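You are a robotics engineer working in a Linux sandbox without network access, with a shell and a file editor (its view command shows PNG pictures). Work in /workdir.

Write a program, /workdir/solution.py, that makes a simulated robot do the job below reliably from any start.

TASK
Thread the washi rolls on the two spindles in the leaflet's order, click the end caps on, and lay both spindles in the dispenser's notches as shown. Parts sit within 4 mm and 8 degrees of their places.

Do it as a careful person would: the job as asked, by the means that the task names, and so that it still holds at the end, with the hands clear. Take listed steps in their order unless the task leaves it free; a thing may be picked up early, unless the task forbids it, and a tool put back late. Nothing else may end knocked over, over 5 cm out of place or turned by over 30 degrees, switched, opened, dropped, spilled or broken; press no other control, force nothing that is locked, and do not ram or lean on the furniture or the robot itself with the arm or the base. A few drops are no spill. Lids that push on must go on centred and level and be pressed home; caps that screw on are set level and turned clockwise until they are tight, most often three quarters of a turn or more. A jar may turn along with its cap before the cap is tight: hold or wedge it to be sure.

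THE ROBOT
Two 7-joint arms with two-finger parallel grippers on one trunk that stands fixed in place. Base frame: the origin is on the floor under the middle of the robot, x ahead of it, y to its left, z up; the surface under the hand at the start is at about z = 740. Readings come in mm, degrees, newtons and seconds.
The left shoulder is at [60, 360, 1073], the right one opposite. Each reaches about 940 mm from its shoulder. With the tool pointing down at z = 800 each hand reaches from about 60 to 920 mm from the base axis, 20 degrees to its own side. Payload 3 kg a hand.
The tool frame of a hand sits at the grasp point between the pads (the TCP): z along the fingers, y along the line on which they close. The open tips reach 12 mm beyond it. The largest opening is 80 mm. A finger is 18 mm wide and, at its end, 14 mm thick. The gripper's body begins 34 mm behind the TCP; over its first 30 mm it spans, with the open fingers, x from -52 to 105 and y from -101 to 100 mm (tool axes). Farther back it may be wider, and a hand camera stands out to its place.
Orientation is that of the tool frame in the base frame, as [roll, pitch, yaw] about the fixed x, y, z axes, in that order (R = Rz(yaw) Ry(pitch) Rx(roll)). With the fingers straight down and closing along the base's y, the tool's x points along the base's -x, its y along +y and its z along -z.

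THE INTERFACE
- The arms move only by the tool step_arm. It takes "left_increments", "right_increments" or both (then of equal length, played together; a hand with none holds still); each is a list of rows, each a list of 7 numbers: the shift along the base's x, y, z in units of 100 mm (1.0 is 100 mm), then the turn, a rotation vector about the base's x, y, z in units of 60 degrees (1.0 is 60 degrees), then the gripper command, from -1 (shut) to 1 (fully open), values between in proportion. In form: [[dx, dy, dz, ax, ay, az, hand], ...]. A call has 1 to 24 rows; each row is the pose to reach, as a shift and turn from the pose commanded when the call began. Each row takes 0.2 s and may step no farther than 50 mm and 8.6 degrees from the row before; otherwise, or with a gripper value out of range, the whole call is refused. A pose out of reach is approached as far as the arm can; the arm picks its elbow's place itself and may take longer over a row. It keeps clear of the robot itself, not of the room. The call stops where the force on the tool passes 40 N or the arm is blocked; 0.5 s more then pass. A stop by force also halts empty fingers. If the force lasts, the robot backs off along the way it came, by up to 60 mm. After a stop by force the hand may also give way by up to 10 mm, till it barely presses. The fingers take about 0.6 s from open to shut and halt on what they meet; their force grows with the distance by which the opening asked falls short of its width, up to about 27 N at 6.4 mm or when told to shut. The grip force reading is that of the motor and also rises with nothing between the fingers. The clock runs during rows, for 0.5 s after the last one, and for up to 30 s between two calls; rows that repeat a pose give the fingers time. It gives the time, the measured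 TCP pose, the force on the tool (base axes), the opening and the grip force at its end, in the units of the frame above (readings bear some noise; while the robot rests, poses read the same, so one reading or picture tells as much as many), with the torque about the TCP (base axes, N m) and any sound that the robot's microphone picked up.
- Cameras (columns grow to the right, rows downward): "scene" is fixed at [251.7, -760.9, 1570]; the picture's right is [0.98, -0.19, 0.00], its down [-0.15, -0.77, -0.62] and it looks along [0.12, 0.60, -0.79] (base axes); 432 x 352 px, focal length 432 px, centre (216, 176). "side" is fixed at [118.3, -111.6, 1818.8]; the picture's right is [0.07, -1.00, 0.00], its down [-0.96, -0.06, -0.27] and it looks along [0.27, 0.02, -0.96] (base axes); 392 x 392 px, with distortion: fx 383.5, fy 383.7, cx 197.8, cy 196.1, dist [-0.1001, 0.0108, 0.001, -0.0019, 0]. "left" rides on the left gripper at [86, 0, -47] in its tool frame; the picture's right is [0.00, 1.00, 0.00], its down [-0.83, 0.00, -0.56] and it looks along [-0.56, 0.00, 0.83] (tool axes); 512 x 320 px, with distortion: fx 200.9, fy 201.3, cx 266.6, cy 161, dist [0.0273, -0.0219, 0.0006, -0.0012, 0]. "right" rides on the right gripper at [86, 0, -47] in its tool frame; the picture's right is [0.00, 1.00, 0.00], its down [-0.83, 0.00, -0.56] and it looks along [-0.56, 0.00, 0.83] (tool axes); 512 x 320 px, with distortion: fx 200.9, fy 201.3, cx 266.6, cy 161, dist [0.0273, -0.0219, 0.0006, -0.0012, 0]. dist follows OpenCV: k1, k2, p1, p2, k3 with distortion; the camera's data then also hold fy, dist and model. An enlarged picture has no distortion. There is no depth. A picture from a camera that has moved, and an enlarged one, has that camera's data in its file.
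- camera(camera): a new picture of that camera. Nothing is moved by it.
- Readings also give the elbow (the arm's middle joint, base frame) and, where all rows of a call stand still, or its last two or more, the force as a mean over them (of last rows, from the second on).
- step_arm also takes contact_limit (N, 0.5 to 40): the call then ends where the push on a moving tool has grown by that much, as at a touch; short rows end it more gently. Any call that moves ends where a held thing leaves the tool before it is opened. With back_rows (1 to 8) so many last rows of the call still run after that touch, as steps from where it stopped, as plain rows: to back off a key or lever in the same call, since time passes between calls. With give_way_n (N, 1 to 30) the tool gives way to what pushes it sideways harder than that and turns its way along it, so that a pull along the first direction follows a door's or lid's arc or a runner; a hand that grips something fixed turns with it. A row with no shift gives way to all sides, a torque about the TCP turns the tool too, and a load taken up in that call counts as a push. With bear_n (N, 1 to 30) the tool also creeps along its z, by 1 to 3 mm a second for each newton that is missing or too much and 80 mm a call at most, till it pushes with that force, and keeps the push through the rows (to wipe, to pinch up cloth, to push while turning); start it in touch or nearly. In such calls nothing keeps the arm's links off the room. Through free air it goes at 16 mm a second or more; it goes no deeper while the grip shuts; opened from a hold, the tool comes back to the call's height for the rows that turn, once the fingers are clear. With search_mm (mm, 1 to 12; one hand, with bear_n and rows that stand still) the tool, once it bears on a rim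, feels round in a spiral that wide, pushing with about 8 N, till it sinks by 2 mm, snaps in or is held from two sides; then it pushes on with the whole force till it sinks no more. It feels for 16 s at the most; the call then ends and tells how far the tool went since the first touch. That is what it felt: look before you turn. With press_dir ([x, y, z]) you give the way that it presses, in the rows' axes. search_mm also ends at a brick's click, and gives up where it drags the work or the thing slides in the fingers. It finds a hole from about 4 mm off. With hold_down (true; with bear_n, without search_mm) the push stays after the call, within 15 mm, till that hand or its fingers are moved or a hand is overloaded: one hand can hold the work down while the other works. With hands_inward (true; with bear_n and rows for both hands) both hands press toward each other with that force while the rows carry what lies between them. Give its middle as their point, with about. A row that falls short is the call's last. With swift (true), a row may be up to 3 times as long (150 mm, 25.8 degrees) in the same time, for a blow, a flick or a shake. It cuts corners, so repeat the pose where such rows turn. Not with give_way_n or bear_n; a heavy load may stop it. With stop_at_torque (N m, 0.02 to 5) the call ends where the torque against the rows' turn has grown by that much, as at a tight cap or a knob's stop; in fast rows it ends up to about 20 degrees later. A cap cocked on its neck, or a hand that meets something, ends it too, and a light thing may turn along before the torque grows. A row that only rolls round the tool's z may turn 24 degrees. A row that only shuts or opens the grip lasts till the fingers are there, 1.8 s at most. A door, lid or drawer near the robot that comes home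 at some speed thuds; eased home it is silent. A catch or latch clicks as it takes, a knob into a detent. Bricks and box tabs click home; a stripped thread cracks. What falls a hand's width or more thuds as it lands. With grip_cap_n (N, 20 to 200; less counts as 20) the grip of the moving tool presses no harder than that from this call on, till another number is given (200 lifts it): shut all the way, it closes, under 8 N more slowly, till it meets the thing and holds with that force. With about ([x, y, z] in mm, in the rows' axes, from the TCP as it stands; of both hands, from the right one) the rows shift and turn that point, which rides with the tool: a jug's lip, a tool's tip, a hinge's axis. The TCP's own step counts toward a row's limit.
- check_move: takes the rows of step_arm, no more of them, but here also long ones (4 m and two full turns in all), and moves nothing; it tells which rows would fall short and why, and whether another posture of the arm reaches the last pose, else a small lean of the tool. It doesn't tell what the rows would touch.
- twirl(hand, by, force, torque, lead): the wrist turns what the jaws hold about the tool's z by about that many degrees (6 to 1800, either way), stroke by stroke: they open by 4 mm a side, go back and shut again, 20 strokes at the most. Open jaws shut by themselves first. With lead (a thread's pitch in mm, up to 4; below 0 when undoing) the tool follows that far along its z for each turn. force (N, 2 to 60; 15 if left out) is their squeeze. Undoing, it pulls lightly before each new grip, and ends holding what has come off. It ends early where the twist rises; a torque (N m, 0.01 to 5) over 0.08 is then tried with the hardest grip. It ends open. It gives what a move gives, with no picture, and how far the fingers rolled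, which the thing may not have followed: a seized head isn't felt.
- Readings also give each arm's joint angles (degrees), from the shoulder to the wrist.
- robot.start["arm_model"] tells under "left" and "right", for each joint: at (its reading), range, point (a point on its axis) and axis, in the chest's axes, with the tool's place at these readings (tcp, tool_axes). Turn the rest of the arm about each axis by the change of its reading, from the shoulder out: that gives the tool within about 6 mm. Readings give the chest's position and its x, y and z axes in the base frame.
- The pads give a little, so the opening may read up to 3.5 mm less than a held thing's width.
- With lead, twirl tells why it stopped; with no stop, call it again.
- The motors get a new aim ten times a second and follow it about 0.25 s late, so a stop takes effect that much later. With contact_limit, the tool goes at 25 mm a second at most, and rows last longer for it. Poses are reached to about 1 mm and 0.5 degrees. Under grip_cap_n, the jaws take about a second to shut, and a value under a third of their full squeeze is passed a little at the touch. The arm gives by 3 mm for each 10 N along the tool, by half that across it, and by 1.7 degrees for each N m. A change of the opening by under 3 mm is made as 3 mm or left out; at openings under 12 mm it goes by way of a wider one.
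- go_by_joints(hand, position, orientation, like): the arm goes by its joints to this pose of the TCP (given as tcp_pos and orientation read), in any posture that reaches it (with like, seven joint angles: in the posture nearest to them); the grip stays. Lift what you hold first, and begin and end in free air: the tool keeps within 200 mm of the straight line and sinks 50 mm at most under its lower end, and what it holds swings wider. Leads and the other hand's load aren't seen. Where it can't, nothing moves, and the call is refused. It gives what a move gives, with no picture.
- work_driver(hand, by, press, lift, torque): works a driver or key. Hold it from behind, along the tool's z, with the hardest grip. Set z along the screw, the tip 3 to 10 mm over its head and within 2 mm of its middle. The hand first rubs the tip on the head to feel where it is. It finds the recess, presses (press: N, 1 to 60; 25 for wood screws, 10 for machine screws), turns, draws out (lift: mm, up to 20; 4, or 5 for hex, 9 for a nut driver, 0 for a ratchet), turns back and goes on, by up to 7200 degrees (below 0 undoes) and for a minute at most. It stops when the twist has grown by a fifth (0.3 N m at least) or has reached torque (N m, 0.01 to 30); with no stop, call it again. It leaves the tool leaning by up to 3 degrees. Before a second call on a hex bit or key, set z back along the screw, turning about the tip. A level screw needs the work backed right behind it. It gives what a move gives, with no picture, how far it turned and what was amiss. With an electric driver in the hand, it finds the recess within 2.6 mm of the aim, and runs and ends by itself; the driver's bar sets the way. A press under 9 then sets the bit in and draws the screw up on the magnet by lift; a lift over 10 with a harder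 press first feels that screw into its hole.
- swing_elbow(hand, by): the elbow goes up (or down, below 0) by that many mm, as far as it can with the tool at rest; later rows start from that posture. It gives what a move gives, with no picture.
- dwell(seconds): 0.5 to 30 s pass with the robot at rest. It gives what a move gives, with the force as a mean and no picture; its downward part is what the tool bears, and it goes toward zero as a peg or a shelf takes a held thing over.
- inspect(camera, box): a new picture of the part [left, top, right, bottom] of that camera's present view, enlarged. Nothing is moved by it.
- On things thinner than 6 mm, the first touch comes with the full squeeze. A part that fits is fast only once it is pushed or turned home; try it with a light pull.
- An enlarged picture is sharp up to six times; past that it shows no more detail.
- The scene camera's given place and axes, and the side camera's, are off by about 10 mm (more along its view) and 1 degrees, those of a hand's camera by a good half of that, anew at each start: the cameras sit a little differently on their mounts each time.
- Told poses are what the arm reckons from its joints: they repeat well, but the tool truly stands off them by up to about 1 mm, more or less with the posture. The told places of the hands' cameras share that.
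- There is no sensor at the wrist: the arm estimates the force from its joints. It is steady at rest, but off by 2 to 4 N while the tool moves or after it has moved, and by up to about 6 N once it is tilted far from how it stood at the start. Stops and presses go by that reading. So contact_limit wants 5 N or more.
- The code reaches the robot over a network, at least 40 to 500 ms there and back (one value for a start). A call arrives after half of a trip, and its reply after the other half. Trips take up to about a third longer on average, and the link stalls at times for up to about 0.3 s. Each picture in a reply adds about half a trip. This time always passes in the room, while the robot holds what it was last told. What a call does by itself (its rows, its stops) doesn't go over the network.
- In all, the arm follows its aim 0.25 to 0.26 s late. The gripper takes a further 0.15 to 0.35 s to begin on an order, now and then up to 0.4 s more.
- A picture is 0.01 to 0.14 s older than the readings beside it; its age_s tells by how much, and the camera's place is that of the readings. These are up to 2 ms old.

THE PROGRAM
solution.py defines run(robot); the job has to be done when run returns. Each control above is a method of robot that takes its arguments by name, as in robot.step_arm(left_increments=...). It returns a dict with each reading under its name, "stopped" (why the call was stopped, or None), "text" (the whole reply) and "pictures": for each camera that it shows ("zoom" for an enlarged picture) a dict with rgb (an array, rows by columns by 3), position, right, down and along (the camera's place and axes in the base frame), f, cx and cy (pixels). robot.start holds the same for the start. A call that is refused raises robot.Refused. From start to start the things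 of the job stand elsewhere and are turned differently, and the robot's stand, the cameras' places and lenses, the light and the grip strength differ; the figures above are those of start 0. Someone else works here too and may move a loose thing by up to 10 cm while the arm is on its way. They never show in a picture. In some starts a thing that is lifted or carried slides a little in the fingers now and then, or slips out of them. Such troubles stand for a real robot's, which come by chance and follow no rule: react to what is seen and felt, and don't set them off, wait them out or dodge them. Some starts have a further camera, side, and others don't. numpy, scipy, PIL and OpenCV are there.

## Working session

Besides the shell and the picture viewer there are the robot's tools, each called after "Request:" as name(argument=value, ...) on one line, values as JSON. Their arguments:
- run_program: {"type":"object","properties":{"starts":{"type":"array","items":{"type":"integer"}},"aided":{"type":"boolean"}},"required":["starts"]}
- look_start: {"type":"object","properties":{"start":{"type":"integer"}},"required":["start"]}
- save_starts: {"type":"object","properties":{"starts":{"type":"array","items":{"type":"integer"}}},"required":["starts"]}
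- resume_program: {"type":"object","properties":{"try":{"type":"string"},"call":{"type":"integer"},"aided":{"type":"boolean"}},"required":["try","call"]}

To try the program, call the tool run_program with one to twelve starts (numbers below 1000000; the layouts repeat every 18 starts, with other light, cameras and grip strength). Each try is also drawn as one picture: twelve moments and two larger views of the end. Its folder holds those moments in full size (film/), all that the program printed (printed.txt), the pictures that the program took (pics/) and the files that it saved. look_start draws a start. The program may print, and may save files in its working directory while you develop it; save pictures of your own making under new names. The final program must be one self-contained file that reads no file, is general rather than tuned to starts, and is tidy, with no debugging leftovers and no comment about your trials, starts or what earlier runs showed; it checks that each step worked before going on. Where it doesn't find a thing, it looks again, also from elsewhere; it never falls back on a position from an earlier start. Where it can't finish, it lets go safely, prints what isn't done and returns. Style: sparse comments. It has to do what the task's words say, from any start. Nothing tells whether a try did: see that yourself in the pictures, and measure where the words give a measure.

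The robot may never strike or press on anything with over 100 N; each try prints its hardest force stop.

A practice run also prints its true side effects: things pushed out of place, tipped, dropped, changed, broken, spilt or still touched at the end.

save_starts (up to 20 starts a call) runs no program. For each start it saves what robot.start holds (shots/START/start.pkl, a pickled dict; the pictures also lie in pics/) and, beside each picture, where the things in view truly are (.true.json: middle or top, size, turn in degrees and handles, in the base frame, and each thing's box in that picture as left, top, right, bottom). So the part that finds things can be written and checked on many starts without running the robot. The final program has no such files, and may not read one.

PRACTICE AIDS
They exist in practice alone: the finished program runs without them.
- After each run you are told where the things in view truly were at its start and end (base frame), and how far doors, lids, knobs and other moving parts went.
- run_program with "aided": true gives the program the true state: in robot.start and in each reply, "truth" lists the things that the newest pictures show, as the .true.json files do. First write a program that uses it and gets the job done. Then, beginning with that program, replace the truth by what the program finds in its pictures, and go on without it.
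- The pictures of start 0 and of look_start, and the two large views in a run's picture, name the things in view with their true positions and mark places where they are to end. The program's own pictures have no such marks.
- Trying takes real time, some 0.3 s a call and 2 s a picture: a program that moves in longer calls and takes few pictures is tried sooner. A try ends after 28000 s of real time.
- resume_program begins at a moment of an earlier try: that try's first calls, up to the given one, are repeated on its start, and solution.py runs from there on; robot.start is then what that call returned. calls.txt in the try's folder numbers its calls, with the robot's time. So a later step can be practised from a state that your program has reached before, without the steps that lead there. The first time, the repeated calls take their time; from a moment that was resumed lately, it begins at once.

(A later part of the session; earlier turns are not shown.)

```bash
cd /workdir/dev; cat p1_geom.py p2_shapes.py p3_view.py p4_parts.py
```

```text
"""Threads the washi rolls on their spindles, caps them and lays them in the dispenser."""
import collections
import contextlib
import functools
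import itertools

import cv2
import numpy as np
from scipy.optimize import least_squares
from scipy.spatial.transform import Rotation

UP = np.array([0.0, 0.0, 1.0])
PIXEL = 0.5
norm = np.linalg.norm


# ---------------------------------------------------------------- geometry

def unit(v):
    return np.asarray(v, float) / norm(v)


def turn(axis, degrees):
    return Rotation.from_rotvec(np.radians(degrees) * np.asarray(axis, float)).as_matrix()


def rot_z(degrees):
    return turn(UP, degrees)


def azimuth(v):
    return np.degrees(np.arctan2(v[1], v[0]))


def heading(degrees):
    return rot_z(degrees)[:, 0]


def wrap(degrees):
    return (degrees + 180) % 360 - 180


def angle(a, b):
    return np.degrees(np.arctan2(norm(np.cross(a, b)), np.dot(a, b)))


def circle(radius, height, count):
    a = np.linspace(0, 2 * np.pi, count, endpoint=False)
    return np.c_[radius * np.cos(a), radius * np.sin(a), np.full(count, height)]


def swing(a, b):
    """The shortest turn that takes direction a to direction b."""
    axis = np.cross(a, b)
    if norm(axis) < 1e-9:
        axis = np.cross(a, [0.6, 0.8, 0.01])
    return turn(unit(axis), angle(a, b))


class Pose:
    def __init__(self, p=(0, 0, 0), R=None):
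        self.p = np.array(p, float)
        self.R = np.eye(3) if R is None else np.array(R, float)

    def __mul__(self, other):
        return Pose(self.p + self.R @ other.p, self.R @ other.R)

    def __call__(self, points):
        return np.asarray(points, float) @ self.R.T + self.p

    def inv(self):
        return Pose(-self.R.T @ self.p, self.R.T)

    def moved(self, shift):
        return Pose(self.p + shift, self.R)

    def nudged(self, step):
        return Pose(self.p + step[:3], Rotation.from_rotvec(step[3:], degrees=True).as_matrix() @ self.R)

    def offset(self, other):
        """The shift and turn (degrees) that nudge this pose to the other."""
        return np.r_[other.p - self.p, Rotation.from_matrix(other.R @ self.R.T).as_rotvec(degrees=True)]

    @property
    def axis(self):
        return self.R[:, 2]

    @property
    def upright(self):
        return abs(self.axis[2]) > 0.7


def along(p, axis):
    return Pose(p, swing(UP, unit(axis)))


# ---------------------------------------------------------------- shapes

MARCH = np.concatenate([[0.8, 1.6, 2.6, 4], np.arange(6, 220, 3.0)])


class Shape:
    def outline(self, eye):
        """Points, tangents and kinds of the edges that are seen from eye, in the shape's frame."""
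        points, tangents, kinds = self.edges(eye)
        seen = ~self.hides(points, eye)
        return points[seen], tangents[seen], kinds[seen]

    def hides(self, points, eye):
        rays = eye - points
        rays /= norm(rays, axis=1, keepdims=True)
        first = (((self.middle - points) * rays).sum(1) - self.size).clip(0)
        hit = (norm(np.cross(self.middle - points, rays), axis=1) < self.size) & (first < norm(eye - points, axis=1))
        if hit.any():
            steps = first[hit, None] + MARCH[MARCH < 2 * self.size]
            hit[hit] = self.inside(points[hit, None] + steps[..., None] * rays[hit, None]).any(1)
        return hit


class Round(Shape):
    """A turned part: tubes (inner radius, outer radius, from, to) and rims (radius, height, kind)."""

    def __init__(self, tubes, rims):
        self.tubes, self.rims = tubes, rims
        self.radius = max(t[1] for t in tubes)
        self.length = max(t[3] for t in tubes)
        self.middle = UP * self.length / 2
        self.size = np.hypot(self.radius, self.length / 2)
        self.pieces = np.array([np.vstack([circle(r, h, 12) for h in ends]) for _, r, *ends in tubes])
        self.skin = np.vstack(self.pieces)
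        corner = np.array([self.radius, self.radius, self.length])
        spread = np.random.default_rng(0).uniform(corner * [-1, -1, 0], corner, (2000, 3))
        self.filling = spread[self.inside(spread)][:80]

    def inside(self, points):
        r, h = np.hypot(points[..., 0], points[..., 1]), points[..., 2]
        hit = np.zeros(r.shape, bool)
        for r0, r1, h0, h1 in self.tubes:
            hit |= (r > r0 + 0.15 * np.sign(r0) - 0.01) & (r < r1 - 0.15) & (h > h0 + 0.05) & (h < h1 - 0.05)
        return hit

    def edges(self, eye):
        points, tangents, kinds = [], [], []
        for r, h, kind in self.rims:
            points.append(circle(r, h, int(12 + 1.6 * r)))
            tangents.append(np.cross(UP, points[-1]) / r)
            kinds.append(np.full(len(points[-1]), kind))
        for _, r, h0, h1 in self.tubes:
            if np.hypot(*eye[:2]) > r + 1 and h1 - h0 > 9:
                h = np.arange(h0 + 2, h1 - 1.5, 2.5)
                for side in (-1, 1):
                    a = np.arctan2(eye[1], eye[0]) + side * np.arccos(r / np.hypot(*eye[:2]))
                    points.append(np.c_[r * np.cos(a) + 0 * h, r * np.sin(a) + 0 * h, h])
                    tangents.append(np.tile(UP, (len(h), 1)))
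                    kinds.append(np.zeros(len(h), int))
        return np.vstack(points), np.vstack(tangents), np.concatenate(kinds)

    def slabs(self, pose):
        lean, rise, way = norm(pose.axis[:2]), abs(pose.axis[2]), heading(azimuth(pose.axis))
        return [[*pose(UP * h), *way[:2], lean * half, r * (1 - rise), r * rise, rise * half + r * lean]
                for r, h, half in ((r, (h0 + h1) / 2, (h1 - h0) / 2) for _, r, h0, h1 in self.tubes)]


class Blocks(Shape):
    """A part made of boxes (low corner, high corner), with straight edges (from, to)."""

    def __init__(self, boxes, lines=(), spacing=4.0):
        self.boxes = np.array(boxes, float)
        low, high = self.boxes[:, 0].min(0), self.boxes[:, 1].max(0)
        self.middle, self.size = (low + high) / 2, norm(high - low) / 2
        self.pieces = np.array([list(itertools.product(*box.T)) for box in self.boxes])
        self.skin = np.array(list(itertools.product(*zip(low, high))))
        self.points, self.tangents = np.zeros((0, 3)), np.zeros((0, 3))
        for a, b in np.array(lines, float):
            n = max(1, round(norm(b - a) / spacing))
            self.points = np.vstack([self.points, a + np.outer((np.arange(n) + 0.5) / n, b - a)])
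            self.tangents = np.vstack([self.tangents, np.tile(unit(b - a), (n, 1))])

    def inside(self, points):
        hit = np.zeros(points.shape[:-1], bool)
        for low, high in self.boxes:
            hit |= ((points > low + 0.1) & (points < high - 0.1)).all(-1)
        return hit

    def edges(self, eye):
        return self.points, self.tangents, np.zeros(len(self.points), int)

    def slabs(self, pose):
        return [[*pose((low + high) / 2), *unit(pose.R[:2, 0]), *(high - low)[:2] / 2, 0, (high - low)[2] / 2]
                for low, high in self.boxes]


def gap(points, slabs):
    """The least distance from points to upright rounded slabs, each of which reaches down to the table."""
    if not len(slabs):
        return np.inf
    x, y, z, cos, sin, half_u, half_v, radius, half_z = np.array(slabs).T
    points = points[points[:, 2] < max((z + half_z).max(), points[:, 2].min()) + 20]
    dx, dy = points[:, :1] - x, points[:, 1:2] - y
    u, v = abs(dx * cos + dy * sin) - half_u, abs(dy * cos - dx * sin) - half_v
    side = np.hypot(u.clip(0), v.clip(0)) - radius
    return float(np.hypot(side.clip(0), (points[:, 2:] - z - half_z).clip(0)).min())


# ---------------------------------------------------------------- pictures

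class View:
    """A picture with its camera; mount corrects the told place of the camera."""

    def __init__(self, picture, mount=None, blockers=()):
        self.rgb = np.asarray(picture["rgb"], np.float32)
        self.smooth = cv2.GaussianBlur(self.rgb, (0, 0), 0.7)
        axes = np.array([picture["right"], picture["down"], picture["along"]], float).T
        self.told = Pose(picture["position"], Rotation.from_matrix(axes).as_matrix())
        self.mount = mount or [Pose()]
        self.f = np.array([picture["f"], picture.get("fy", picture["f"])], float)
        self.centre = np.array([picture["cx"], picture["cy"]], float) - PIXEL
        self.dist = np.array(picture.get("dist", np.zeros(5)), float)
        self.blockers = list(blockers)
        self.height, self.width = self.rgb.shape[:2]

    @property
    def camera(self):
        return self.told * self.mount[0]

    def free(self):
        """1 where the picture isn't covered by the hand."""
        mask = np.ones((self.height, self.width), np.float32)
        for corners in self.blockers:
            cv2.fillConvexPoly(mask, cv2.convexHull(self.project(corners).round().astype(np.int32)), 0)
        mask[[0, -1]] = mask[:, [0, -1]] = 0
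        return mask

    def project(self, points):
        q = self.camera.inv()(points)
        xy = np.clip(q[..., :2] / np.maximum(q[..., 2:], 1.0), -1.9, 1.9)
        if self.dist.any():
            k1, k2, p1, p2, _ = self.dist
            x, y = xy[..., 0], xy[..., 1]
            r2 = np.minimum(x * x + y * y, 2.9)
            k = 1 + k1 * r2 + k2 * r2 * r2
            xy = np.stack([x * k + 2 * p1 * x * y + p2 * (r2 + 2 * x * x),
                           y * k + 2 * p2 * x * y + p1 * (r2 + 2 * y * y)], -1)
        return xy * self.f + self.centre

    def scale(self, point):
        """Pixels per millimetre at a point."""
        return self.f[0] / max(1.0, self.camera.inv()(point)[2])

    def holds(self, uv, margin=1.0):
        return ((uv > margin) & (uv < np.array([self.width, self.height]) - 1 - margin)).all(-1)

    def sample(self, uv, image=None):
        image = self.smooth if image is None else image
        grid = np.asarray(uv, np.float32).reshape(-1, uv.shape[-2], 2)
        out = cv2.remap(image, grid, None, cv2.INTER_LINEAR, borderMode=cv2.BORDER_REPLICATE)
        return out.reshape(uv.shape[:-1] + image.shape[2:])

    def hidden(self, points, others=()):
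        if not len(points):
            return np.zeros(0, bool)
        eye, hit = self.camera.p, self.sample(self.project(points), self.free) < 0.99
        for shape, pose in others:
            back = pose.inv()
            hit |= shape.hides(back(points), back(eye))
        return hit


def find_edges(view, shape, pose, reach, others=()):
    """For each visible edge point of the shape, the picture's edge within reach (mm) across it."""
    points, tangents, kinds = shape.outline(pose.inv()(view.camera.p))
    world = pose(points)
    uv = view.project(world)
    run = view.project(pose(points + 0.1 * tangents)) - uv
    keep = view.holds(uv, 3) & (norm(run, axis=1) > 0.02 * view.scale(pose.p))
    keep[keep] = ~view.hidden(world[keep], others)
    points, kinds, uv, run = points[keep], kinds[keep], uv[keep], run[keep]
    if len(points) < 8:
        return None
    run /= norm(run, axis=1, keepdims=True)
    normal = np.c_[run[:, 1], -run[:, 0]]
    outward = view.project(pose(points * [1.01, 1.01, 1])) - uv
    normal *= np.where((outward * normal).sum(1) < 0, -1, 1)[:, None]
    span = max(2.5, reach * view.scale(pose(shape.middle)))
    step = max(0.7, span / 14)
    offsets = np.arange(-int(span / step) - 2, int(span / step) + 3) * step
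    line = uv[:, None] + offsets[:, None] * normal[:, None]
    image = view.smooth if step < 1.6 else cv2.GaussianBlur(view.rgb, (0, 0), step * 0.55)
    profile = sum(view.sample(line + s * run[:, None], image) for s in (-1.5, 0, 1.5)) / 3
    change = profile[:, 2:] - profile[:, :-2]
    strength = norm(change, axis=2)
    white = profile.min(2)
    signed = np.maximum(0, kinds[:, None] * (white[:, 2:] - white[:, :-2])) * 1.7
    strength = np.where(kinds[:, None] == 0, strength, signed)
    offsets = offsets[2:-2]
    left, mid, right = strength[:, :-2], strength[:, 1:-1], strength[:, 2:]
    merit = ((mid >= left) & (mid > right)) * mid / (mid + 40) * np.exp(-0.5 * (offsets / (0.7 * span)) ** 2)
    rows, best = np.arange(len(points)), merit.argmax(1)
    a, b, c = left[rows, best], mid[rows, best], right[rows, best]
    found = offsets[best] + step * np.clip(0.5 * (a - c) / np.minimum(a - 2 * b + c, -1e-3), -1, 1)
    weight = np.clip((b - 5) / 15, 0, 1) * (merit.max(1) > 0)
    return dict(points=points, normal=normal, target=uv + found[:, None] * normal, weight=weight,
                offset=found, kinds=kinds, span=span)


def misfit(view, pose, edges):
    return ((view.project(pose(edges["points"])) - edges["target"]) * edges["normal"]).sum(1)


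def fit(views, shape, pose, sigma, reaches=(6, 3, 1.5, 0.8), others=()):
    """Moves a shape onto the pictures' edges. sigma: how far it may go (x, y, z in mm, turns in degrees).

    Gives the pose and the share of its edges that the pictures bear out."""
    shift = Pose(shape.middle)
    start, state, prior = pose * shift, np.zeros(6), 1 / np.asarray(sigma, float)

    def at(x):
        return start.nudged(x) * shift.inv()

    for reach in reaches:
        found = [(v, e) for v in views if (e := find_edges(v, shape, at(state), reach, others))]
        if not found:
            return pose, 0.0
        weight = np.concatenate([e["weight"] for _, e in found])
        span = np.concatenate([np.full(len(e["weight"]), e["span"]) for _, e in found])

        def errors(x):
            return np.concatenate([misfit(v, at(x), e) for v, e in found])

        error = errors(state)
        slope = np.stack([(errors(state + d) - error) / 0.01 for d in np.eye(6) * 0.01], 1)
        step = np.zeros(6)
        for width in (0.6, 0.35, 0.2, 0.15):
            soft = np.maximum(0.6, width * span)
            w = weight / (1 + ((error + slope @ step) / soft) ** 2) ** 2 / (3 * soft) ** 2
            step = np.linalg.solve(slope.T @ (w[:, None] * slope) + np.diag(prior ** 2),
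                                   -slope.T @ (w * error) - prior ** 2 * state)
        state = state + step
    return at(state), support(views, shape, at(state), others)


def support(views, shape, pose, others=()):
    votes = []
    for view in views:
        edges = find_edges(view, shape, pose, 1.0, others)
        if edges:
            slack = max(0.9, 0.3 * view.scale(pose(shape.middle)))
            votes.append(edges["weight"] * np.exp(-0.5 * (edges["offset"] / slack) ** 2))
    return float(np.concatenate(votes).sum() / max(sum(map(len, votes)) + 5, 40)) if votes else 0.0


def best_fit(views, shape, poses, reaches, others=(), sigma=None, enough=1.0):
    """The best of the fits from several poses. Unless sigma is given, what stands level is kept nearly so."""
    best = (None, 0.0)
    for pose in poses:
        free = sigma or ((6, 6, 1, 1.2, 1.2, 5) if angle(pose.axis, UP) < 4 else (6, 6, 3, 7, 7, 7))
        best = max(best, fit(views, shape, pose, free, reaches, others), key=lambda t: t[1])
        if best[1] > enough:
            break
    return best


def in_sight(view, shape, pose, others):
    """The share of a thing's outline that the picture would show."""
    points = pose(shape.outline(pose.inv()(view.camera.p))[0])
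    return np.mean(view.holds(view.project(points), 8) & ~view.hidden(points, others))


def absent(view, shape, pose, others):
    """Whether the picture clearly shows that the thing isn't there."""
    if view.scale(pose.p) < 0.6 or in_sight(view, shape, pose, others) < 0.8:
        return False
    return fit([view], shape, pose, (2, 2, 1, 2, 2, 2), (3, 1.5), others)[1] < 0.3


# ---------------------------------------------------------------- the kit

ORDER = (("red", "orange", "yellow", "green", "teal"), ("blue", "purple", "pink", "brown", "black"))
TAPES = dict(red=(.8, .26, .25), orange=(.97, .61, .25), yellow=(.99, .89, .32), green=(.41, .69, .37),
             teal=(.17, .61, .65), blue=(.25, .44, .86), purple=(.55, .39, .82), pink=(.98, .72, .87),
             brown=(.55, .36, .25), black=(.22, .23, .26))
ROLL = Round([(15, 22, 0, 15)], [(14.95, 15, 1), (16.5, 15, -1), (22, 15, 0), (22, 0, 0), (14.95, 0, 1), (16.5, 0, -1)])
CAP = Round([(5.3, 20, 0, 10)], [(5.3, 10, 0), (20, 10, 0), (20, 0, 0), (5.3, 0, 0)])
SOCKET = Round([(5.5, 19, 0, 11.7)], [(5.5, 11.7, 0), (18.95, 11.7, 0), (18.95, 0, 0)])
SPINDLE = Round(
    [(0, 5, 0, 12), (0, 20, 12, 17), (0, 14, 17, 91), (0, 11, 91, 94), (0, 5, 94, 115.8), (0, 3.8, 115.8, 117)],
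    [(20, 12, 0), (20, 17, 0), (14, 17, 0), (14, 91, 0), (11, 94, 0), (5, 94, 0), (5, 115.8, 0), (3.8, 117, 0)])
FLANGE_TOP, SHOULDER, BALANCE = 17.0, 94.0, 58.0
DISPENSER_HALF, FLOOR, WALL_TOPS = np.array([57.7, 75.0]), 13.6, (57.4, 81.7)
ROWS, NOTCHES = ("front", "back"), ((0, -37.0, 45.5), (0, 43.0, 69.8))


def dispenser_shape():
    (x, y), wall, rail, step = DISPENSER_HALF, 10.0, 32.3, 3.0
    boxes, side = [((-x, -y, 0), (x, y, FLOOR)), ((-x, -y, 0), (x, 7.3 - y, rail))], [(-y, 1.5)]
    for (_, c, h), top, y0, y1 in zip(NOTCHES, WALL_TOPS, (-y, step), (step, y)):
        side += [(y0, top), (c - 9.6, top), (c - 5.6, top - 6), (c - 5.6, h - 5), (c + 5.6, h - 5),
                 (c + 5.6, top - 6), (c + 9.6, top), (y1, top)]
        for a, b, z in ((y0, y1, h - 5), (y0, c - 5.6, top - 6), (c + 5.6, y1, top - 6),
                        (y0, c - 9.6, top), (c + 9.6, y1, top)):
            boxes += [((-x, a, 0), (wall - x, b, z)), ((x - wall, a, 0), (x, b, z))]
    side.append((y, 1.5))
    lines = [((-x, *p), (x, *p)) for p in (side[0], side[-1])]
    lines += [((wall - x, *p), (x - wall, *p)) for p in ((y, FLOOR), (-y, rail), (7.3 - y, rail))]
    for s in (-1, 1):
        outer, inner = s * x, s * (x - wall)
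        lines += [((e, *p), (e, *q)) for e in (outer, inner) for p, q in zip(side, side[1:])]
        lines += [((outer, *p), (inner, *p)) for p in side[1:-1]]
        lines += [((outer, *side[0]), (outer, *side[-1])), ((inner, 7.3 - y, FLOOR), (inner, y, FLOOR))]
    return Blocks(boxes, lines)


DISPENSER = dispenser_shape()


def gripper_boxes(width):
    w = width / 2
    boxes = [((-20, -102, -112), (20, 102, -35)), ((-53, -16, -86), (-29, 16, -44)), ((72, -15, -84), (112, 15, -46)),
             ((20, -7, -100), (75, 7, -66)), ((-45, -45, -260), (45, 45, -108))]
    for s in (-1, 1):
        for x, y0, y1, z0, z1 in ((9.5, 0, 15.5, -6.5, 12), (10.5, 8, 21, -15, -6.5), (11.5, 10, 27, -35, -15)):
            boxes.append(((-x, min(s * (w + y0), s * (w + y1)), z0), (x, max(s * (w + y0), s * (w + y1)), z1)))
    return boxes


def finger_corners(width):
    """Corners of convex pieces that cover the fingers in the hand's pictures."""
    pieces = (((11, 0, 17, 13.5), (11, 0, 17, -8)), ((11, 7, 18, -6), (13, 16, 34, -33)))
    return [[(a * x, s * (width / 2 + y), z) for x, *ys, z in piece for y in ys for a in (-1, 1)]
            for piece in pieces for s in (-1, 1)]


@functools.cache
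def gripper_skin(width):
    """Points all over the hand and the wrist, in the tool frame."""
    skin = []
    for low, high in np.array(gripper_boxes(width) + [((-95, -95, -280), (95, 95, -170))]):
        counts = np.ceil((high - low) / (6 - high[2] / 14)).astype(int) + 1
        grid = np.stack(np.meshgrid(*map(np.linspace, low, high, counts)), -1).reshape(-1, 3)
        skin.append(grid[((grid == low) | (grid == high)).any(1)])
    return np.vstack(skin)


@functools.cache
def loaded(count, rough=False):
    """A spindle with so many rolls on it, the cap being the sixth. Rolls have play: their rims give a rough pose."""
    top = FLANGE_TOP + ROLL.length * min(count, 5)
    tubes = SPINDLE.tubes + [(14, 22, FLANGE_TOP, top)]
    rims = SPINDLE.rims[:2] + [(r, top, kind) for r, _, kind in ROLL.rims[:3]] if rough and count < 6 else SPINDLE.rims
    if count > 5:
        tubes, rims = tubes + [(5, 20, SHOULDER, SHOULDER + 10)], rims + [(20, SHOULDER, 0), (20, SHOULDER + 10, 0)]
    return Round(tubes, rims) if count else SPINDLE
```

```bash
cd /workdir/dev; cat p5_arm.py p6_find.py
```

```text
# ---------------------------------------------------------------- arms

class Trouble(Exception):
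    """A step didn't go as meant."""


def tool_down(side, pitch=0.0):
    """Fingers down, the camera toward the azimuth side; pitch raises the camera."""
    return rot_z(side) @ turn([0, 1, 0], -pitch) @ np.diag([1.0, -1.0, -1.0])


class Kinematics:
    """Tells the elbow-up posture of an arm for a tool pose."""

    def __init__(self, model, chest):
        self.at, self.range = np.array(model["at"]), np.array(model["range"])
        self.points, self.axes = chest(model["point"]), np.array(model["axis"]) @ chest.R.T
        self.axes /= norm(self.axes, axis=1, keepdims=True)
        self.tool = chest * Pose(model["tcp"], Rotation.from_matrix(np.array(model["tool_axes"]).T).as_matrix())
        self.shoulder = self.points[0]
        self.side, self.signs = np.sign(self.shoulder[1]), np.sign(self.axes[[0, 6], 2])

    def forward(self, joints):
        turns = Rotation.from_rotvec(self.axes * (joints - self.at)[:, None], degrees=True).as_matrix()
        R, p, points, axes = np.eye(3), np.zeros(3), [], []
        for point, axis, T in zip(self.points, self.axes, turns):
            points.append(R @ point + p)
            axes.append(R @ axis)
            p, R = points[-1] - R @ T @ point, R @ T
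        return Pose(p, R) * self.tool, np.array(points), np.array(axes)

    def posture(self, pose, easy=True):
        """Joint angles, or None where the pose is out of (easy) reach."""
        out = azimuth(pose.p - 210 * pose.axis - self.shoulder)
        joints = np.array([self.signs[0] * out, 5, 0, 120, 0, 55, self.signs[1] * (azimuth(-pose.R[:, 0]) - out)])
        free = [0, 1, 3, 4, 5, 6]
        for _ in range(25):
            tool, points, axes = self.forward(joints)
            error = np.r_[pose.p - tool.p, 300 * Rotation.from_matrix(pose.R @ tool.R.T).as_rotvec()]
            if norm(error) < 1:
                joints[6] = self.range[6].mean() + wrap(joints[6] - self.range[6].mean())
                margin = np.array([10, 10, 0, 5, 30, 10, 14])
                inside = (joints > self.range[:, 0] + margin) & (joints < self.range[:, 1] - margin)
                return joints if not easy or (inside.all() and joints[3] > 42 and joints[5] > 9) else None
            J = np.c_[np.cross(axes, tool.p - points), 300 * axes][free].T
            step = np.degrees(np.linalg.solve(J.T @ J + 150 * np.eye(6), J.T @ error))
            joints[free] += step * min(1, 25 / abs(step).max())
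        return None

    def drawn_in(self, pose):
        """The pose, drawn toward the shoulder if the arm would have to stretch for it."""
        while norm(pose.p - 210 * pose.axis - self.shoulder) > 700 and norm((pose.p - self.shoulder)[:2]) > 400:
            if (joints := self.posture(pose, easy=False)) is not None and joints[3] > 40:
                break
            pose = pose.moved(8 * heading(azimuth(self.shoulder - pose.p)))
        return pose

    def strain(self, pose, room):
        """0 in an easy posture, more toward the joints' limits; inf out of reach, or near the wall or the other arm."""
        wrist = pose.p - 210 * pose.axis
        to_hand, to_shoulder = (norm((wrist - p)[:2]) for p in (room.berth(-self.side).p, self.shoulder * [1, -1, 1]))
        if to_hand < 280 or to_shoulder < 205:
            return np.inf
        joints = self.posture(pose)
        if joints is None or room.to_wall(self.forward(joints)[1][3:4]) < 110 + max(0, -joints[1]):
            return np.inf
        beyond = [(70 - joints[3]) / 5, (joints[3] - 152) / 2, (abs(joints[4]) - 50) / 8, (22 - joints[5]) / 3,
                  (abs(joints[6]) - 120) / 8, (260 - to_shoulder) / 10]
        return np.clip(beyond, 0, None).sum() + abs(joints[6]) / 200


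class Hand:
    def __init__(self, rig, name):
        self.rig, self.name = rig, name
        start = rig.robot.start
        chest = Pose(start["chest position"], np.array(start["chest axes"]).T)
        self.arm = Kinematics(start["arm_model"][name], chest)
        self.side = self.arm.side
        self.lens = View(start["pictures"][name])
        self.lens.told = self.pose.inv() * self.lens.told
        self.mount = self.lens.mount
        self.opening, self.aim, self.trust = 80.0, self.pose, 1
        self.part, self.seat, self.span, self.parked = None, None, 0, False

    def reading(self, key):
        return np.array(self.rig.reply[f"{self.name}_{key}"], float)

    @property
    def pose(self):
        attitude = Rotation.from_euler("xyz", self.reading("orientation"), degrees=True)
        return Pose(self.reading("tcp_pos"), attitude.as_matrix())

    @property
    def width(self):
        return float(self.reading("grip_width"))

    @property
    def elbow_lean(self):
        """How far the elbow is turned out, away from the other arm."""
        return -self.side * self.reading("joint angles")[2]

    @property
    def load(self):
        """Where the held part is."""
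        return self.pose * self.seat

    def body(self):
        """Points over the hand and what it holds, in the tool frame."""
        skin = gripper_skin(2 * round(max(self.width, self.opening) / 2))
        return np.vstack([skin, self.seat(self.part.shape.skin)]) if self.part else skin

    def placing(self, target):
        """The tool pose nearest to the present one that has the held part at the target."""
        R = swing(self.load.axis, target.axis) @ self.pose.R
        return Pose(target.p - R @ self.seat.p, R)

    def play(self, poses, **options):
        """One call of rows. The pose last commanded is kept, and drawn toward the readings in free air."""
        rows = [[*(q.p - self.aim.p) / 100, *Rotation.from_matrix(q.R @ self.aim.R.T).as_rotvec(degrees=True) / 60,
                 self.opening / 40 - 1] for q in poses]
        rows = [[float(v) for v in row] for row in rows]
        stopped = self.rig.call("step_arm", **{f"{self.name}_increments": rows}, **options)["stopped"]
        lag, self.parked = poses[-1].offset(self.pose), False
        if stopped or "bear_n" in options or norm(lag[:3]) > 2.5 or norm(lag[3:]) > 1.5:
            self.aim, self.trust = self.pose, 1
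        elif norm(self.aim.offset(poses[-1])) > 2:
            self.trust = min(self.trust + 1, 4)
            self.aim = poses[-1].nudged(lag / self.trust)
        else:
            self.aim = poses[-1]
        if self.part and (self.width < 5 or "left the tool" in str(stopped)):
            name, self.part.last, self.part = self.part.name, self.pose.p, None
            raise Trouble(f"the {name} left the fingers")
        return stopped

    def follow(self, waypoints, pace=45.0, **options):
        """Straight from pose to pose, at most pace mm a row. Gives the reason of a stop."""
        waypoints = list(waypoints)
        while waypoints:
            last, rows = self.aim, []
            while waypoints and len(rows) < 24 and norm(self.aim.offset(last)[3:]) < 165:
                step = last.offset(waypoints[0])
                n = max(1, int(np.ceil(max(norm(step[:3]) / pace, norm(step[3:]) / 8.3) - 1e-6)))
                last = last.nudged(step / n)
                rows.append(last)
                if n == 1:
                    waypoints.pop(0)
            stopped = self.play(rows, **options)
            if stopped or ("bear_n" not in options and norm(last.p - self.pose.p) > 12):
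                return stopped or "fell short"
        return None

    def move(self, pose, pace=45.0, **options):
        return self.follow([pose], pace, **options)

    def feel(self, pose, force=9.0, pace=8.0):
        """A slow move that ends at a touch."""
        return self.move(pose, pace, contact_limit=force)

    def grip(self, opening):
        self.opening = float(np.clip(opening, 0, 80))
        return self.play([self.aim] * 2)

    def rise(self, height):
        if self.aim.p[2] < height - 1 and (stopped := self.move(Pose([*self.aim.p[:2], height], self.aim.R), 25)):
            raise Trouble(f"the {self.name} hand stopped while rising: {stopped}")

    def route(self, goal):
        """Poses round the shoulder to the goal, turning the way that the wrist allows."""
        start, joints, posture = self.aim, self.reading("joint angles"), self.arm.posture(goal, easy=False)
        if posture is None:
            raise Trouble(f"the {self.name} hand can't reach {goal.p.round()}")
        a, b = start.p - self.arm.shoulder, goal.p - self.arm.shoulder
        sweep, radii = wrap(azimuth(b) - azimuth(a)), (norm(a[:2]), norm(b[:2]))
        leans = [start.R.T @ UP, goal.R.T @ UP]
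        flats = [q.R @ swing(lean, -UP).T for q, lean in zip((start, goal), leans)]
        spin = wrap(azimuth(flats[1][:, 0]) - azimuth(flats[0][:, 0]))
        spin += 360 * round((self.arm.signs[1] * (posture[6] - joints[6]) + sweep - spin) / 360)
        length = max(norm(b - a), np.radians(abs(sweep)) * max(radii))
        n = int(np.ceil(max(1, length / 40, np.hypot(spin, angle(*leans)) / 8)))
        path = []
        for t in np.arange(n + 1) / n:
            p = self.arm.shoulder + heading(azimuth(a) + t * sweep) * (radii[0] + t * (radii[1] - radii[0]))
            p[2] = start.p[2] + t * (goal.p[2] - start.p[2])
            path.append(Pose(p, rot_z(t * spin) @ flats[0] @ swing(unit((1 - t) * leans[0] + t * leans[1]), -UP)))
        return path

    def straighten(self):
        """Takes out the sideways lean that the elbow gathers over many moves."""
        if abs(self.elbow_lean) > 10 and (like := self.arm.posture(self.pose)) is not None:
            here = dict(position=self.reading("tcp_pos").tolist(), orientation=self.reading("orientation").tolist())
            with contextlib.suppress(self.rig.robot.Refused):
                self.rig.call("go_by_joints", hand=self.name, like=like.tolist(), **here)
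            self.aim, self.trust = self.pose, 1

    def lift_elbow(self, slack):
        joints = self.arm.posture(self.pose, easy=False)
        if joints is not None and (sag := self.arm.forward(joints)[1][3, 2] - self.reading("elbow")[2]) > slack:
            with contextlib.suppress(self.rig.robot.Refused):
                self.rig.call("swing_elbow", hand=self.name, by=float(sag + 10))
            self.aim, self.trust = self.pose, 1

    def viewpoints(self, point, distance, sides, pitches, floor, aside):
        """Poses above floor from which the camera sees the point at that distance, so far aside in its picture."""
        eye = self.lens.camera
        for pitch in pitches:
            for side in sides:
                R = tool_down(side, pitch)
                ray = R @ eye.R @ unit([aside, -0.08, 1])
                p = point - distance * ray - R @ eye.p
                yield Pose(p + ray * min(0, (floor - p[2]) / ray[2]), R)

    def inward(self, point):
        return azimuth(self.arm.shoulder - point)

    def blockers(self):
        return self.pose(finger_corners(self.width))

    def picture(self):
        return View(self.rig.call("camera", camera=self.name)["pictures"][self.name], self.mount, self.blockers())

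    def zoom(self, points, margin):
        """An enlarged picture of these points with a margin (mm) round them, or None if they're out of view."""
        local = self.pose.inv()(np.atleast_2d(points))
        local = local[self.lens.camera.inv()(local)[:, 2] > 15]
        uv = self.lens.project(local)
        if not self.lens.holds(uv).any():
            return None
        pad = np.array([[margin * self.lens.scale(q)] for q in local])
        pad = pad * (1 + (((uv - self.lens.centre) / self.lens.f) ** 2)) ** 0.5
        size = np.array([self.lens.width, self.lens.height])
        low, high = np.clip((uv - pad).min(0), 0, size), np.clip((uv + pad).max(0), 0, size)
        half = size * min(0.49, max(1 / 12, *((high - low) / size / 2)))
        middle = np.clip((low + high) / 2, half, size - half)
        box = [int(round(v)) for v in (*(middle - half), *(middle + half))]
        reply = self.rig.call("inspect", camera=self.name, box=box)
        return View(reply["pictures"]["zoom"], self.mount, self.blockers())


class Rig:
    def __init__(self, robot):
        self.robot, self.reply, self.sounds = robot, robot.start, ""
        self.hands = [Hand(self, "left"), Hand(self, "right")]

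    def call(self, control, **arguments):
        reply = getattr(self.robot, control)(**arguments)
        if "time_s" in reply:
            self.reply = reply
        self.sounds += str(reply.get("heard", ""))
        return reply


# ---------------------------------------------------------------- finding things

MAT_HALF, MAT_THICK, TABLE = np.array([155.0, 420.0]), 9.0, 740.0
MAT_CORNERS = [(x * MAT_HALF[0], y * MAT_HALF[1], 0) for x, y in ((-1, -1), (-1, 1), (1, 1), (1, -1))]
MAT = Blocks([((*-MAT_HALF, -MAT_THICK), (*MAT_HALF, 0))], list(zip(MAT_CORNERS, np.roll(MAT_CORNERS, -1, 0))), 15)
LEAFLET_HALF, LEAFLET_SLOPE = 210.0, 1.37
LEAFLET_RIM = [(x, side * LEAFLET_HALF, x * LEAFLET_SLOPE) for x, side in ((80, -1), (0, -1), (0, 1), (80, 1))]
LEAFLET = Blocks([((0, -LEAFLET_HALF, -2), (80, LEAFLET_HALF, -1))], list(zip(LEAFLET_RIM, LEAFLET_RIM[1:])), 8)


class Plan:
    """A level grid of points round a pose, on which pictures are laid out as seen from above."""

    def __init__(self, frame, half, cell):
        self.frame, self.cell = frame, cell
        x, y = (np.arange(-h, h + 1e-6, cell) for h in half)
        self.local = np.stack(np.broadcast_arrays(x[:, None], y[None], 0.0), -1)
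        self.points = frame(self.local)

    def lay(self, view, height, image=None):
        uv = view.project(self.points + height * UP)
        return view.sample(uv, image), view.sample(uv, view.free) > 0.99

    def kernel(self, radius):
        n = int(np.ceil(radius / self.cell))
        return np.meshgrid(*[np.arange(-n, n + 1) * self.cell] * 2, indexing="ij")

    def peaks(self, score, apart, least):
        size = 2 * int(apart / self.cell) + 1
        top = (score >= cv2.dilate(score, np.ones((size, size), np.uint8))) & (score > least)
        return sorted(zip(score[top].tolist(), self.points[top]), key=lambda t: -t[0])


def blur(image, kernel):
    kernel = (kernel / kernel.sum()).astype(np.float32)
    return cv2.filter2D(image.astype(np.float32), -1, kernel, borderType=cv2.BORDER_CONSTANT)


def warmth(rgb):
    return (rgb[..., 0] - rgb[..., 2]) / (rgb[..., 0] + rgb[..., 2] + 20)


def find_rectangle(plan, field, half, yaws, border):
    """The place and yaw where the field is highest inside a rectangle and lowest round it, and how clearly (0 to 1)."""
    x, y = plan.kernel(norm(half) + border)
    best = (-9, None)
    for yaw in yaws:
        out = (abs(np.stack([x, y], -1) @ rot_z(yaw)[:2, :2]) - half).max(-1)
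        core, rim, surround = out < -border, (out > -border) & (out < 0), (out > 0) & (out < border)
        score = blur(field, core) + blur(field, rim) - 2 * blur(field, surround)
        i = np.unravel_index(score.argmax(), score.shape)
        best = max(best, (score[i] / 4, Pose(plan.points[i], plan.frame.R @ rot_z(yaw))), key=lambda t: t[0])
    return best[1], float(best[0])


def coolness(plan, views, least):
    """-1 where the pictures show the wooden table, 1 where they show something well over least less warm."""
    cool, seen = np.zeros((2, *plan.points.shape[:2]))
    for view in views:
        warm, ok = plan.lay(view, 0, warmth(view.smooth))
        if ok.sum() > 500:
            wood = np.percentile(warm[ok], 80)
            cool, seen = cool + ok * np.clip((wood - warm - least) / (0.7 * least), -1, 1), seen + ok
    return cool / np.maximum(seen, 1)


def find_mat(views):
    """The blue-grey board on the wooden table."""
    plan = Plan(Pose([600, 0, TABLE + MAT_THICK]), (450, 800), 6.0)
    return find_rectangle(plan, coolness(plan, views, 0.17), MAT_HALF, np.arange(-15, 15.1, 1.5), 40)


def find_leaflet(views, mat):
    """The middle of the foot of the leaflet, which leans back behind the board, and how clearly it is seen."""
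    plan = Plan(mat * Pose([MAT_HALF[0] + 125, 0, -MAT_THICK]), (120, 480), 4.0)
    band, _ = find_rectangle(plan, coolness(plan, views, 0.12), (20, LEAFLET_HALF), np.arange(-16, 16.1, 1), 16)
    return fit(views, LEAFLET, band * Pose([-20, 0, 0]), (10, 20, 0.01, 0.01, 0.01, 2), (12, 6, 3))


def wood_hull(plan, views, height):
    """1 where every view shows wood at that height, -1 where one doesn't, 0 where too few reach."""
    hull, seen = 1, np.zeros(plan.points.shape[:2])
    on_mat = (abs(plan.local[..., :2]) < MAT_HALF).all(-1)
    for view in views:
        warm, ok = plan.lay(view, height, warmth(view.smooth))
        if (ok & on_mat).sum() > 300:
            wood = np.clip((warm - np.percentile(warm[ok & on_mat], 30) - 0.14) / 0.08, -1, 1)
            hull, seen = np.minimum(hull, np.where(ok, wood, 1)), seen + ok
    return np.where(seen >= 2, hull, np.minimum(hull, 0))


def find_dispenser(views, mat):
    """Poses that the dispenser may have."""
    plan = Plan(mat, MAT_HALF + 60, 3.0)
    hull = wood_hull(plan, views, 6) * (abs(plan.local[..., :2]) < MAT_HALF - 6).all(-1)
    pose, _ = find_rectangle(plan, hull, DISPENSER_HALF, np.arange(0, 180, 4), 15)
    poses = [pose * Pose(R=rot_z(yaw)) for yaw in (0, 180)]
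    corners = [Pose([x, y, 0]) for x in (-17, 17) for y in (-17, 17)]
    return poses + [pose * Pose(R=rot_z(yaw)) * corner for yaw in (90, 270) for corner in corners]


def find_spindles(views, mat):
    """Poses that a bare, upright spindle may have."""
    plan, score = Plan(mat, MAT_HALF + 130, 2.0), 0
    for radius, height in ((20, 17), (14, 91), (5, 116)):
        fields, seen = zip(*(edge_field(plan, view, height) for view in views))
        score = score + circle_score(plan, sum(fields) / (sum(seen) + 0.7), radius) / 3
    wood = (wood_hull(plan, views, 30) > 0) & (wood_hull(plan, views, 70) > 0)
    return [Pose(p) for _, p in plan.peaks((score * wood).astype(np.float32), 20, 0.1)[:6]]


def edge_field(plan, view, height):
    """Twice the direction of the picture's edges at that height as a complex number, and where the picture reaches."""
    image, seen = plan.lay(view, height)
    image = np.sqrt(image + 8)
    slope = sum(k * cv2.Sobel(image, cv2.CV_32F, *d, scale=1 / 8 / plan.cell) for k, d in ((1, (0, 1)), (1j, (1, 0))))
    seen = cv2.erode(seen.astype(np.uint8), np.ones((3, 3), np.uint8))
    return seen * (slope ** 2).sum(2) / ((abs(slope) ** 2).sum(2) + 0.09), seen


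def circle_score(plan, field, radius):
    x, y = plan.kernel(radius + 4)
    ring = np.exp(-0.5 * ((np.hypot(x, y) - radius) / 0.9) ** 2)
    kernel = ring * np.exp(2j * np.arctan2(y, x)) / ring.sum()
    return sum(cv2.filter2D(np.float32(part(field)), -1, np.float32(part(kernel))) for part in (np.real, np.imag))


def find_discs(view, ground, half=MAT_HALF + 130):
    """Where rolls, caps or sockets seem to lie on level ground, the clearest first."""
    plan = Plan(ground, half, 1.5)
    ring = functools.partial(circle_score, plan, edge_field(plan, view, 13)[0])
    return plan.peaks(np.maximum(ring(22) + ring(15.7), ring(19.5) + ring(5.4)) / 2, 20, 0.36)


def propped(point, eye):
    """Poses of a flat part with one edge up on another, which from eye looks as if it lay at the point."""
    raised = point + 7.5 * (eye - point) / (eye - point)[2]
    return [along(raised - 5 * heading(a), UP + 0.36 * heading(a)) for a in range(0, 360, 45)]


def strangeness(view, mat, leaflet, known, dark):
    """1 where a picture shows something that isn't known, below 0 at bare table, board or dispenser, else 0.

    What is merely darker may be a shadow, and counts only in the search for a dark thing."""
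    def pixels(points):
        return view.project(points).round().astype(np.int32)

    labels = np.zeros((view.height, view.width), np.uint8)
    for label, rim in ((1, mat(MAT.points * [1.4, 1.36, 0] + [39, 0, -MAT_THICK])), (0, leaflet), (2, mat(MAT.points))):
        cv2.fillPoly(labels, [pixels(rim)], label)
    near = cv2.dilate((labels == 2).astype(np.uint8), np.ones((31, 31), np.uint8)) > 0
    for shape, pose in sorted(known, key=lambda t: t[0] is not DISPENSER):
        for piece in shape.pieces:
            cv2.fillConvexPoly(labels, cv2.convexHull(pixels(pose(piece))), 3 * (shape is DISPENSER))
    labels[(cv2.morphologyEx(labels, cv2.MORPH_GRADIENT, np.ones((4, 4), np.uint8)) > 0) | (view.free < 1)] = 0
    shade, field = np.log(view.smooth + 10), np.zeros(labels.shape, np.float32)
    limits = {1: (0.16, 0.16, 0.16, 0.4, 0.45), 2: (0.14, 0.14, 0.14, 0.4, 0.6), 3: (0.5, 0.22, 0.1, 0.8, 2)}
    for label, (warmer, cooler, greener, lighter, darker) in limits.items():
        if (near & (labels == label)).any():
            change = shade[labels == label] - np.median(shade[near & (labels == label)], 0)
            warm, green, light = (change @ axis for axis in ([0.71, 0, -0.71], [-0.41, 0.82, -0.41], [1 / 3] * 3))
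            tint = np.hypot(warm / np.where(warm > 0, warmer, cooler), green / greener)
            odd = np.max([tint, light / lighter, np.minimum(-light / darker, 1 + dark)], 0)
            field[labels == label] = np.clip(3 * (odd - 1), -0.5 if label == 3 else -1, 1)
    return field


def covered(views, fields, points):
    return np.mean([view.sample(view.project(points), field) for view, field in zip(views, fields)], 0)


def find_fallen(views, fields, shape, places, sway=1.0):
    """The pose, about one of the places, in which a shape best covers what is strange in the pictures, and how well.

    With a small sway, its axis stays nearly level."""
    merit, random = functools.partial(covered, views, fields), np.random.default_rng(len(views))
    body = np.vstack([shape.filling[:30], shape.skin[::2]]) - shape.middle
    middles = places[np.argsort(-merit(places[None])[0])[:200].repeat(10)]
    angles = random.uniform([90 - 90 * sway, 0], [90 + 90 * sway, 360], (len(middles), 2))
    turns = Rotation.from_euler("yz", angles, degrees=True)
    for spread in np.geomspace(10, 0.7, 12):
        middles = middles + random.normal(0, spread, middles.shape)
        turns = Rotation.from_rotvec(random.normal(0, spread / shape.size, middles.shape) * [sway, sway, 1]) * turns
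        points = body @ turns.inv().as_matrix()
        middles[:, 2] = np.maximum(middles[:, 2], TABLE + 3 - points[..., 2].min(1))
        scores = merit(middles[:, None] + points).mean(1)
        best = np.argsort(-scores)[:200].repeat(10)
        middles, turns = middles[best], turns[best]
    axis = turns[0].apply(UP)
    return along(middles[0] - axis * shape.length / 2, axis), scores.max()


def calibrate(mount, views, roll):
    """Corrects a camera's mount so that all its views of one roll agree. Gives the roll and the misfit (mm)."""
    face, level, error = UP * ROLL.length, TABLE + MAT_THICK + ROLL.length, np.inf
    for reaches in ((12, 8, 5, 3, 1.5, 0.8), (4, 2, 1, 0.8), (1.5, 0.8)):
        sights = []
        for view in views:
            discs = find_discs(view, roll) if reaches[0] > 5 else []
            near = [roll.moved(p - roll.p) for _, p in discs if norm(p - roll.p) < 25]
            pose, score = fit([view], ROLL, (near + [roll])[0], (10, 10, 10, 4, 4, 1), reaches)
            if score > 0.45:
                sights.append((view, view.camera.inv()(pose(face)), pose.axis))
        if len(sights) < 5:
            return roll, np.inf

        def errors(x):
            gaps = []
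            for view, sight, _ in sights:
                gap = sight - (view.told * Pose().nudged(x[:6])).inv()(x[6:])
                gaps.append(gap - 0.85 * unit(sight) * (gap @ unit(sight)))
            return np.r_[np.concatenate(gaps), x[:3] / 60, x[3:6] / 6, np.tanh((x[8] - level) / 3)]

        best = least_squares(errors, np.r_[np.zeros(6), roll(face)])
        mount[0] = Pose().nudged(best.x[:6])
        axis = unit(np.mean([s[2] for s in sights], 0))
        roll, error = along(best.x[6:] - ROLL.length * axis, axis), abs(best.fun[:-7]).max()
    return roll, error


def face_colour(view, pose, radius, height, others=()):
    """The middling colour along a circle on a part's upper face."""
    points = pose(circle(radius, height, 60))
    uv = view.project(points)
    uv = uv[view.holds(uv) & ~view.hidden(points, others)]
    return np.median(view.sample(uv, view.rgb), 0) if len(uv) > 4 else np.ones(3)


def cap_whiteness(views, shape, pose):
    """How white a full spindle is where its cap should be."""
    return sum(face_colour(view, pose, CAP.radius + 0.3, SHOULDER + 4, [(shape, pose)]).min() for view in views)


def tape_misfits(view, pose, others=()):
    """How far a roll's colour, beside its white core, is from each of the kit's."""
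    def tone(share):
        return np.r_[np.subtract(share, min(share)) / (np.ptp(share) + 0.1), 0.8 * max(share)]

    tape, core = (face_colour(view, pose, radius, ROLL.length, others) for radius in (19.3, 15.75))
    core = core + (25 if core.min() > 250 else 1)  # a burnt-out core is brighter than it reads
    return {name: norm(tone(tape / core) - tone(share)) for name, share in TAPES.items()}
```

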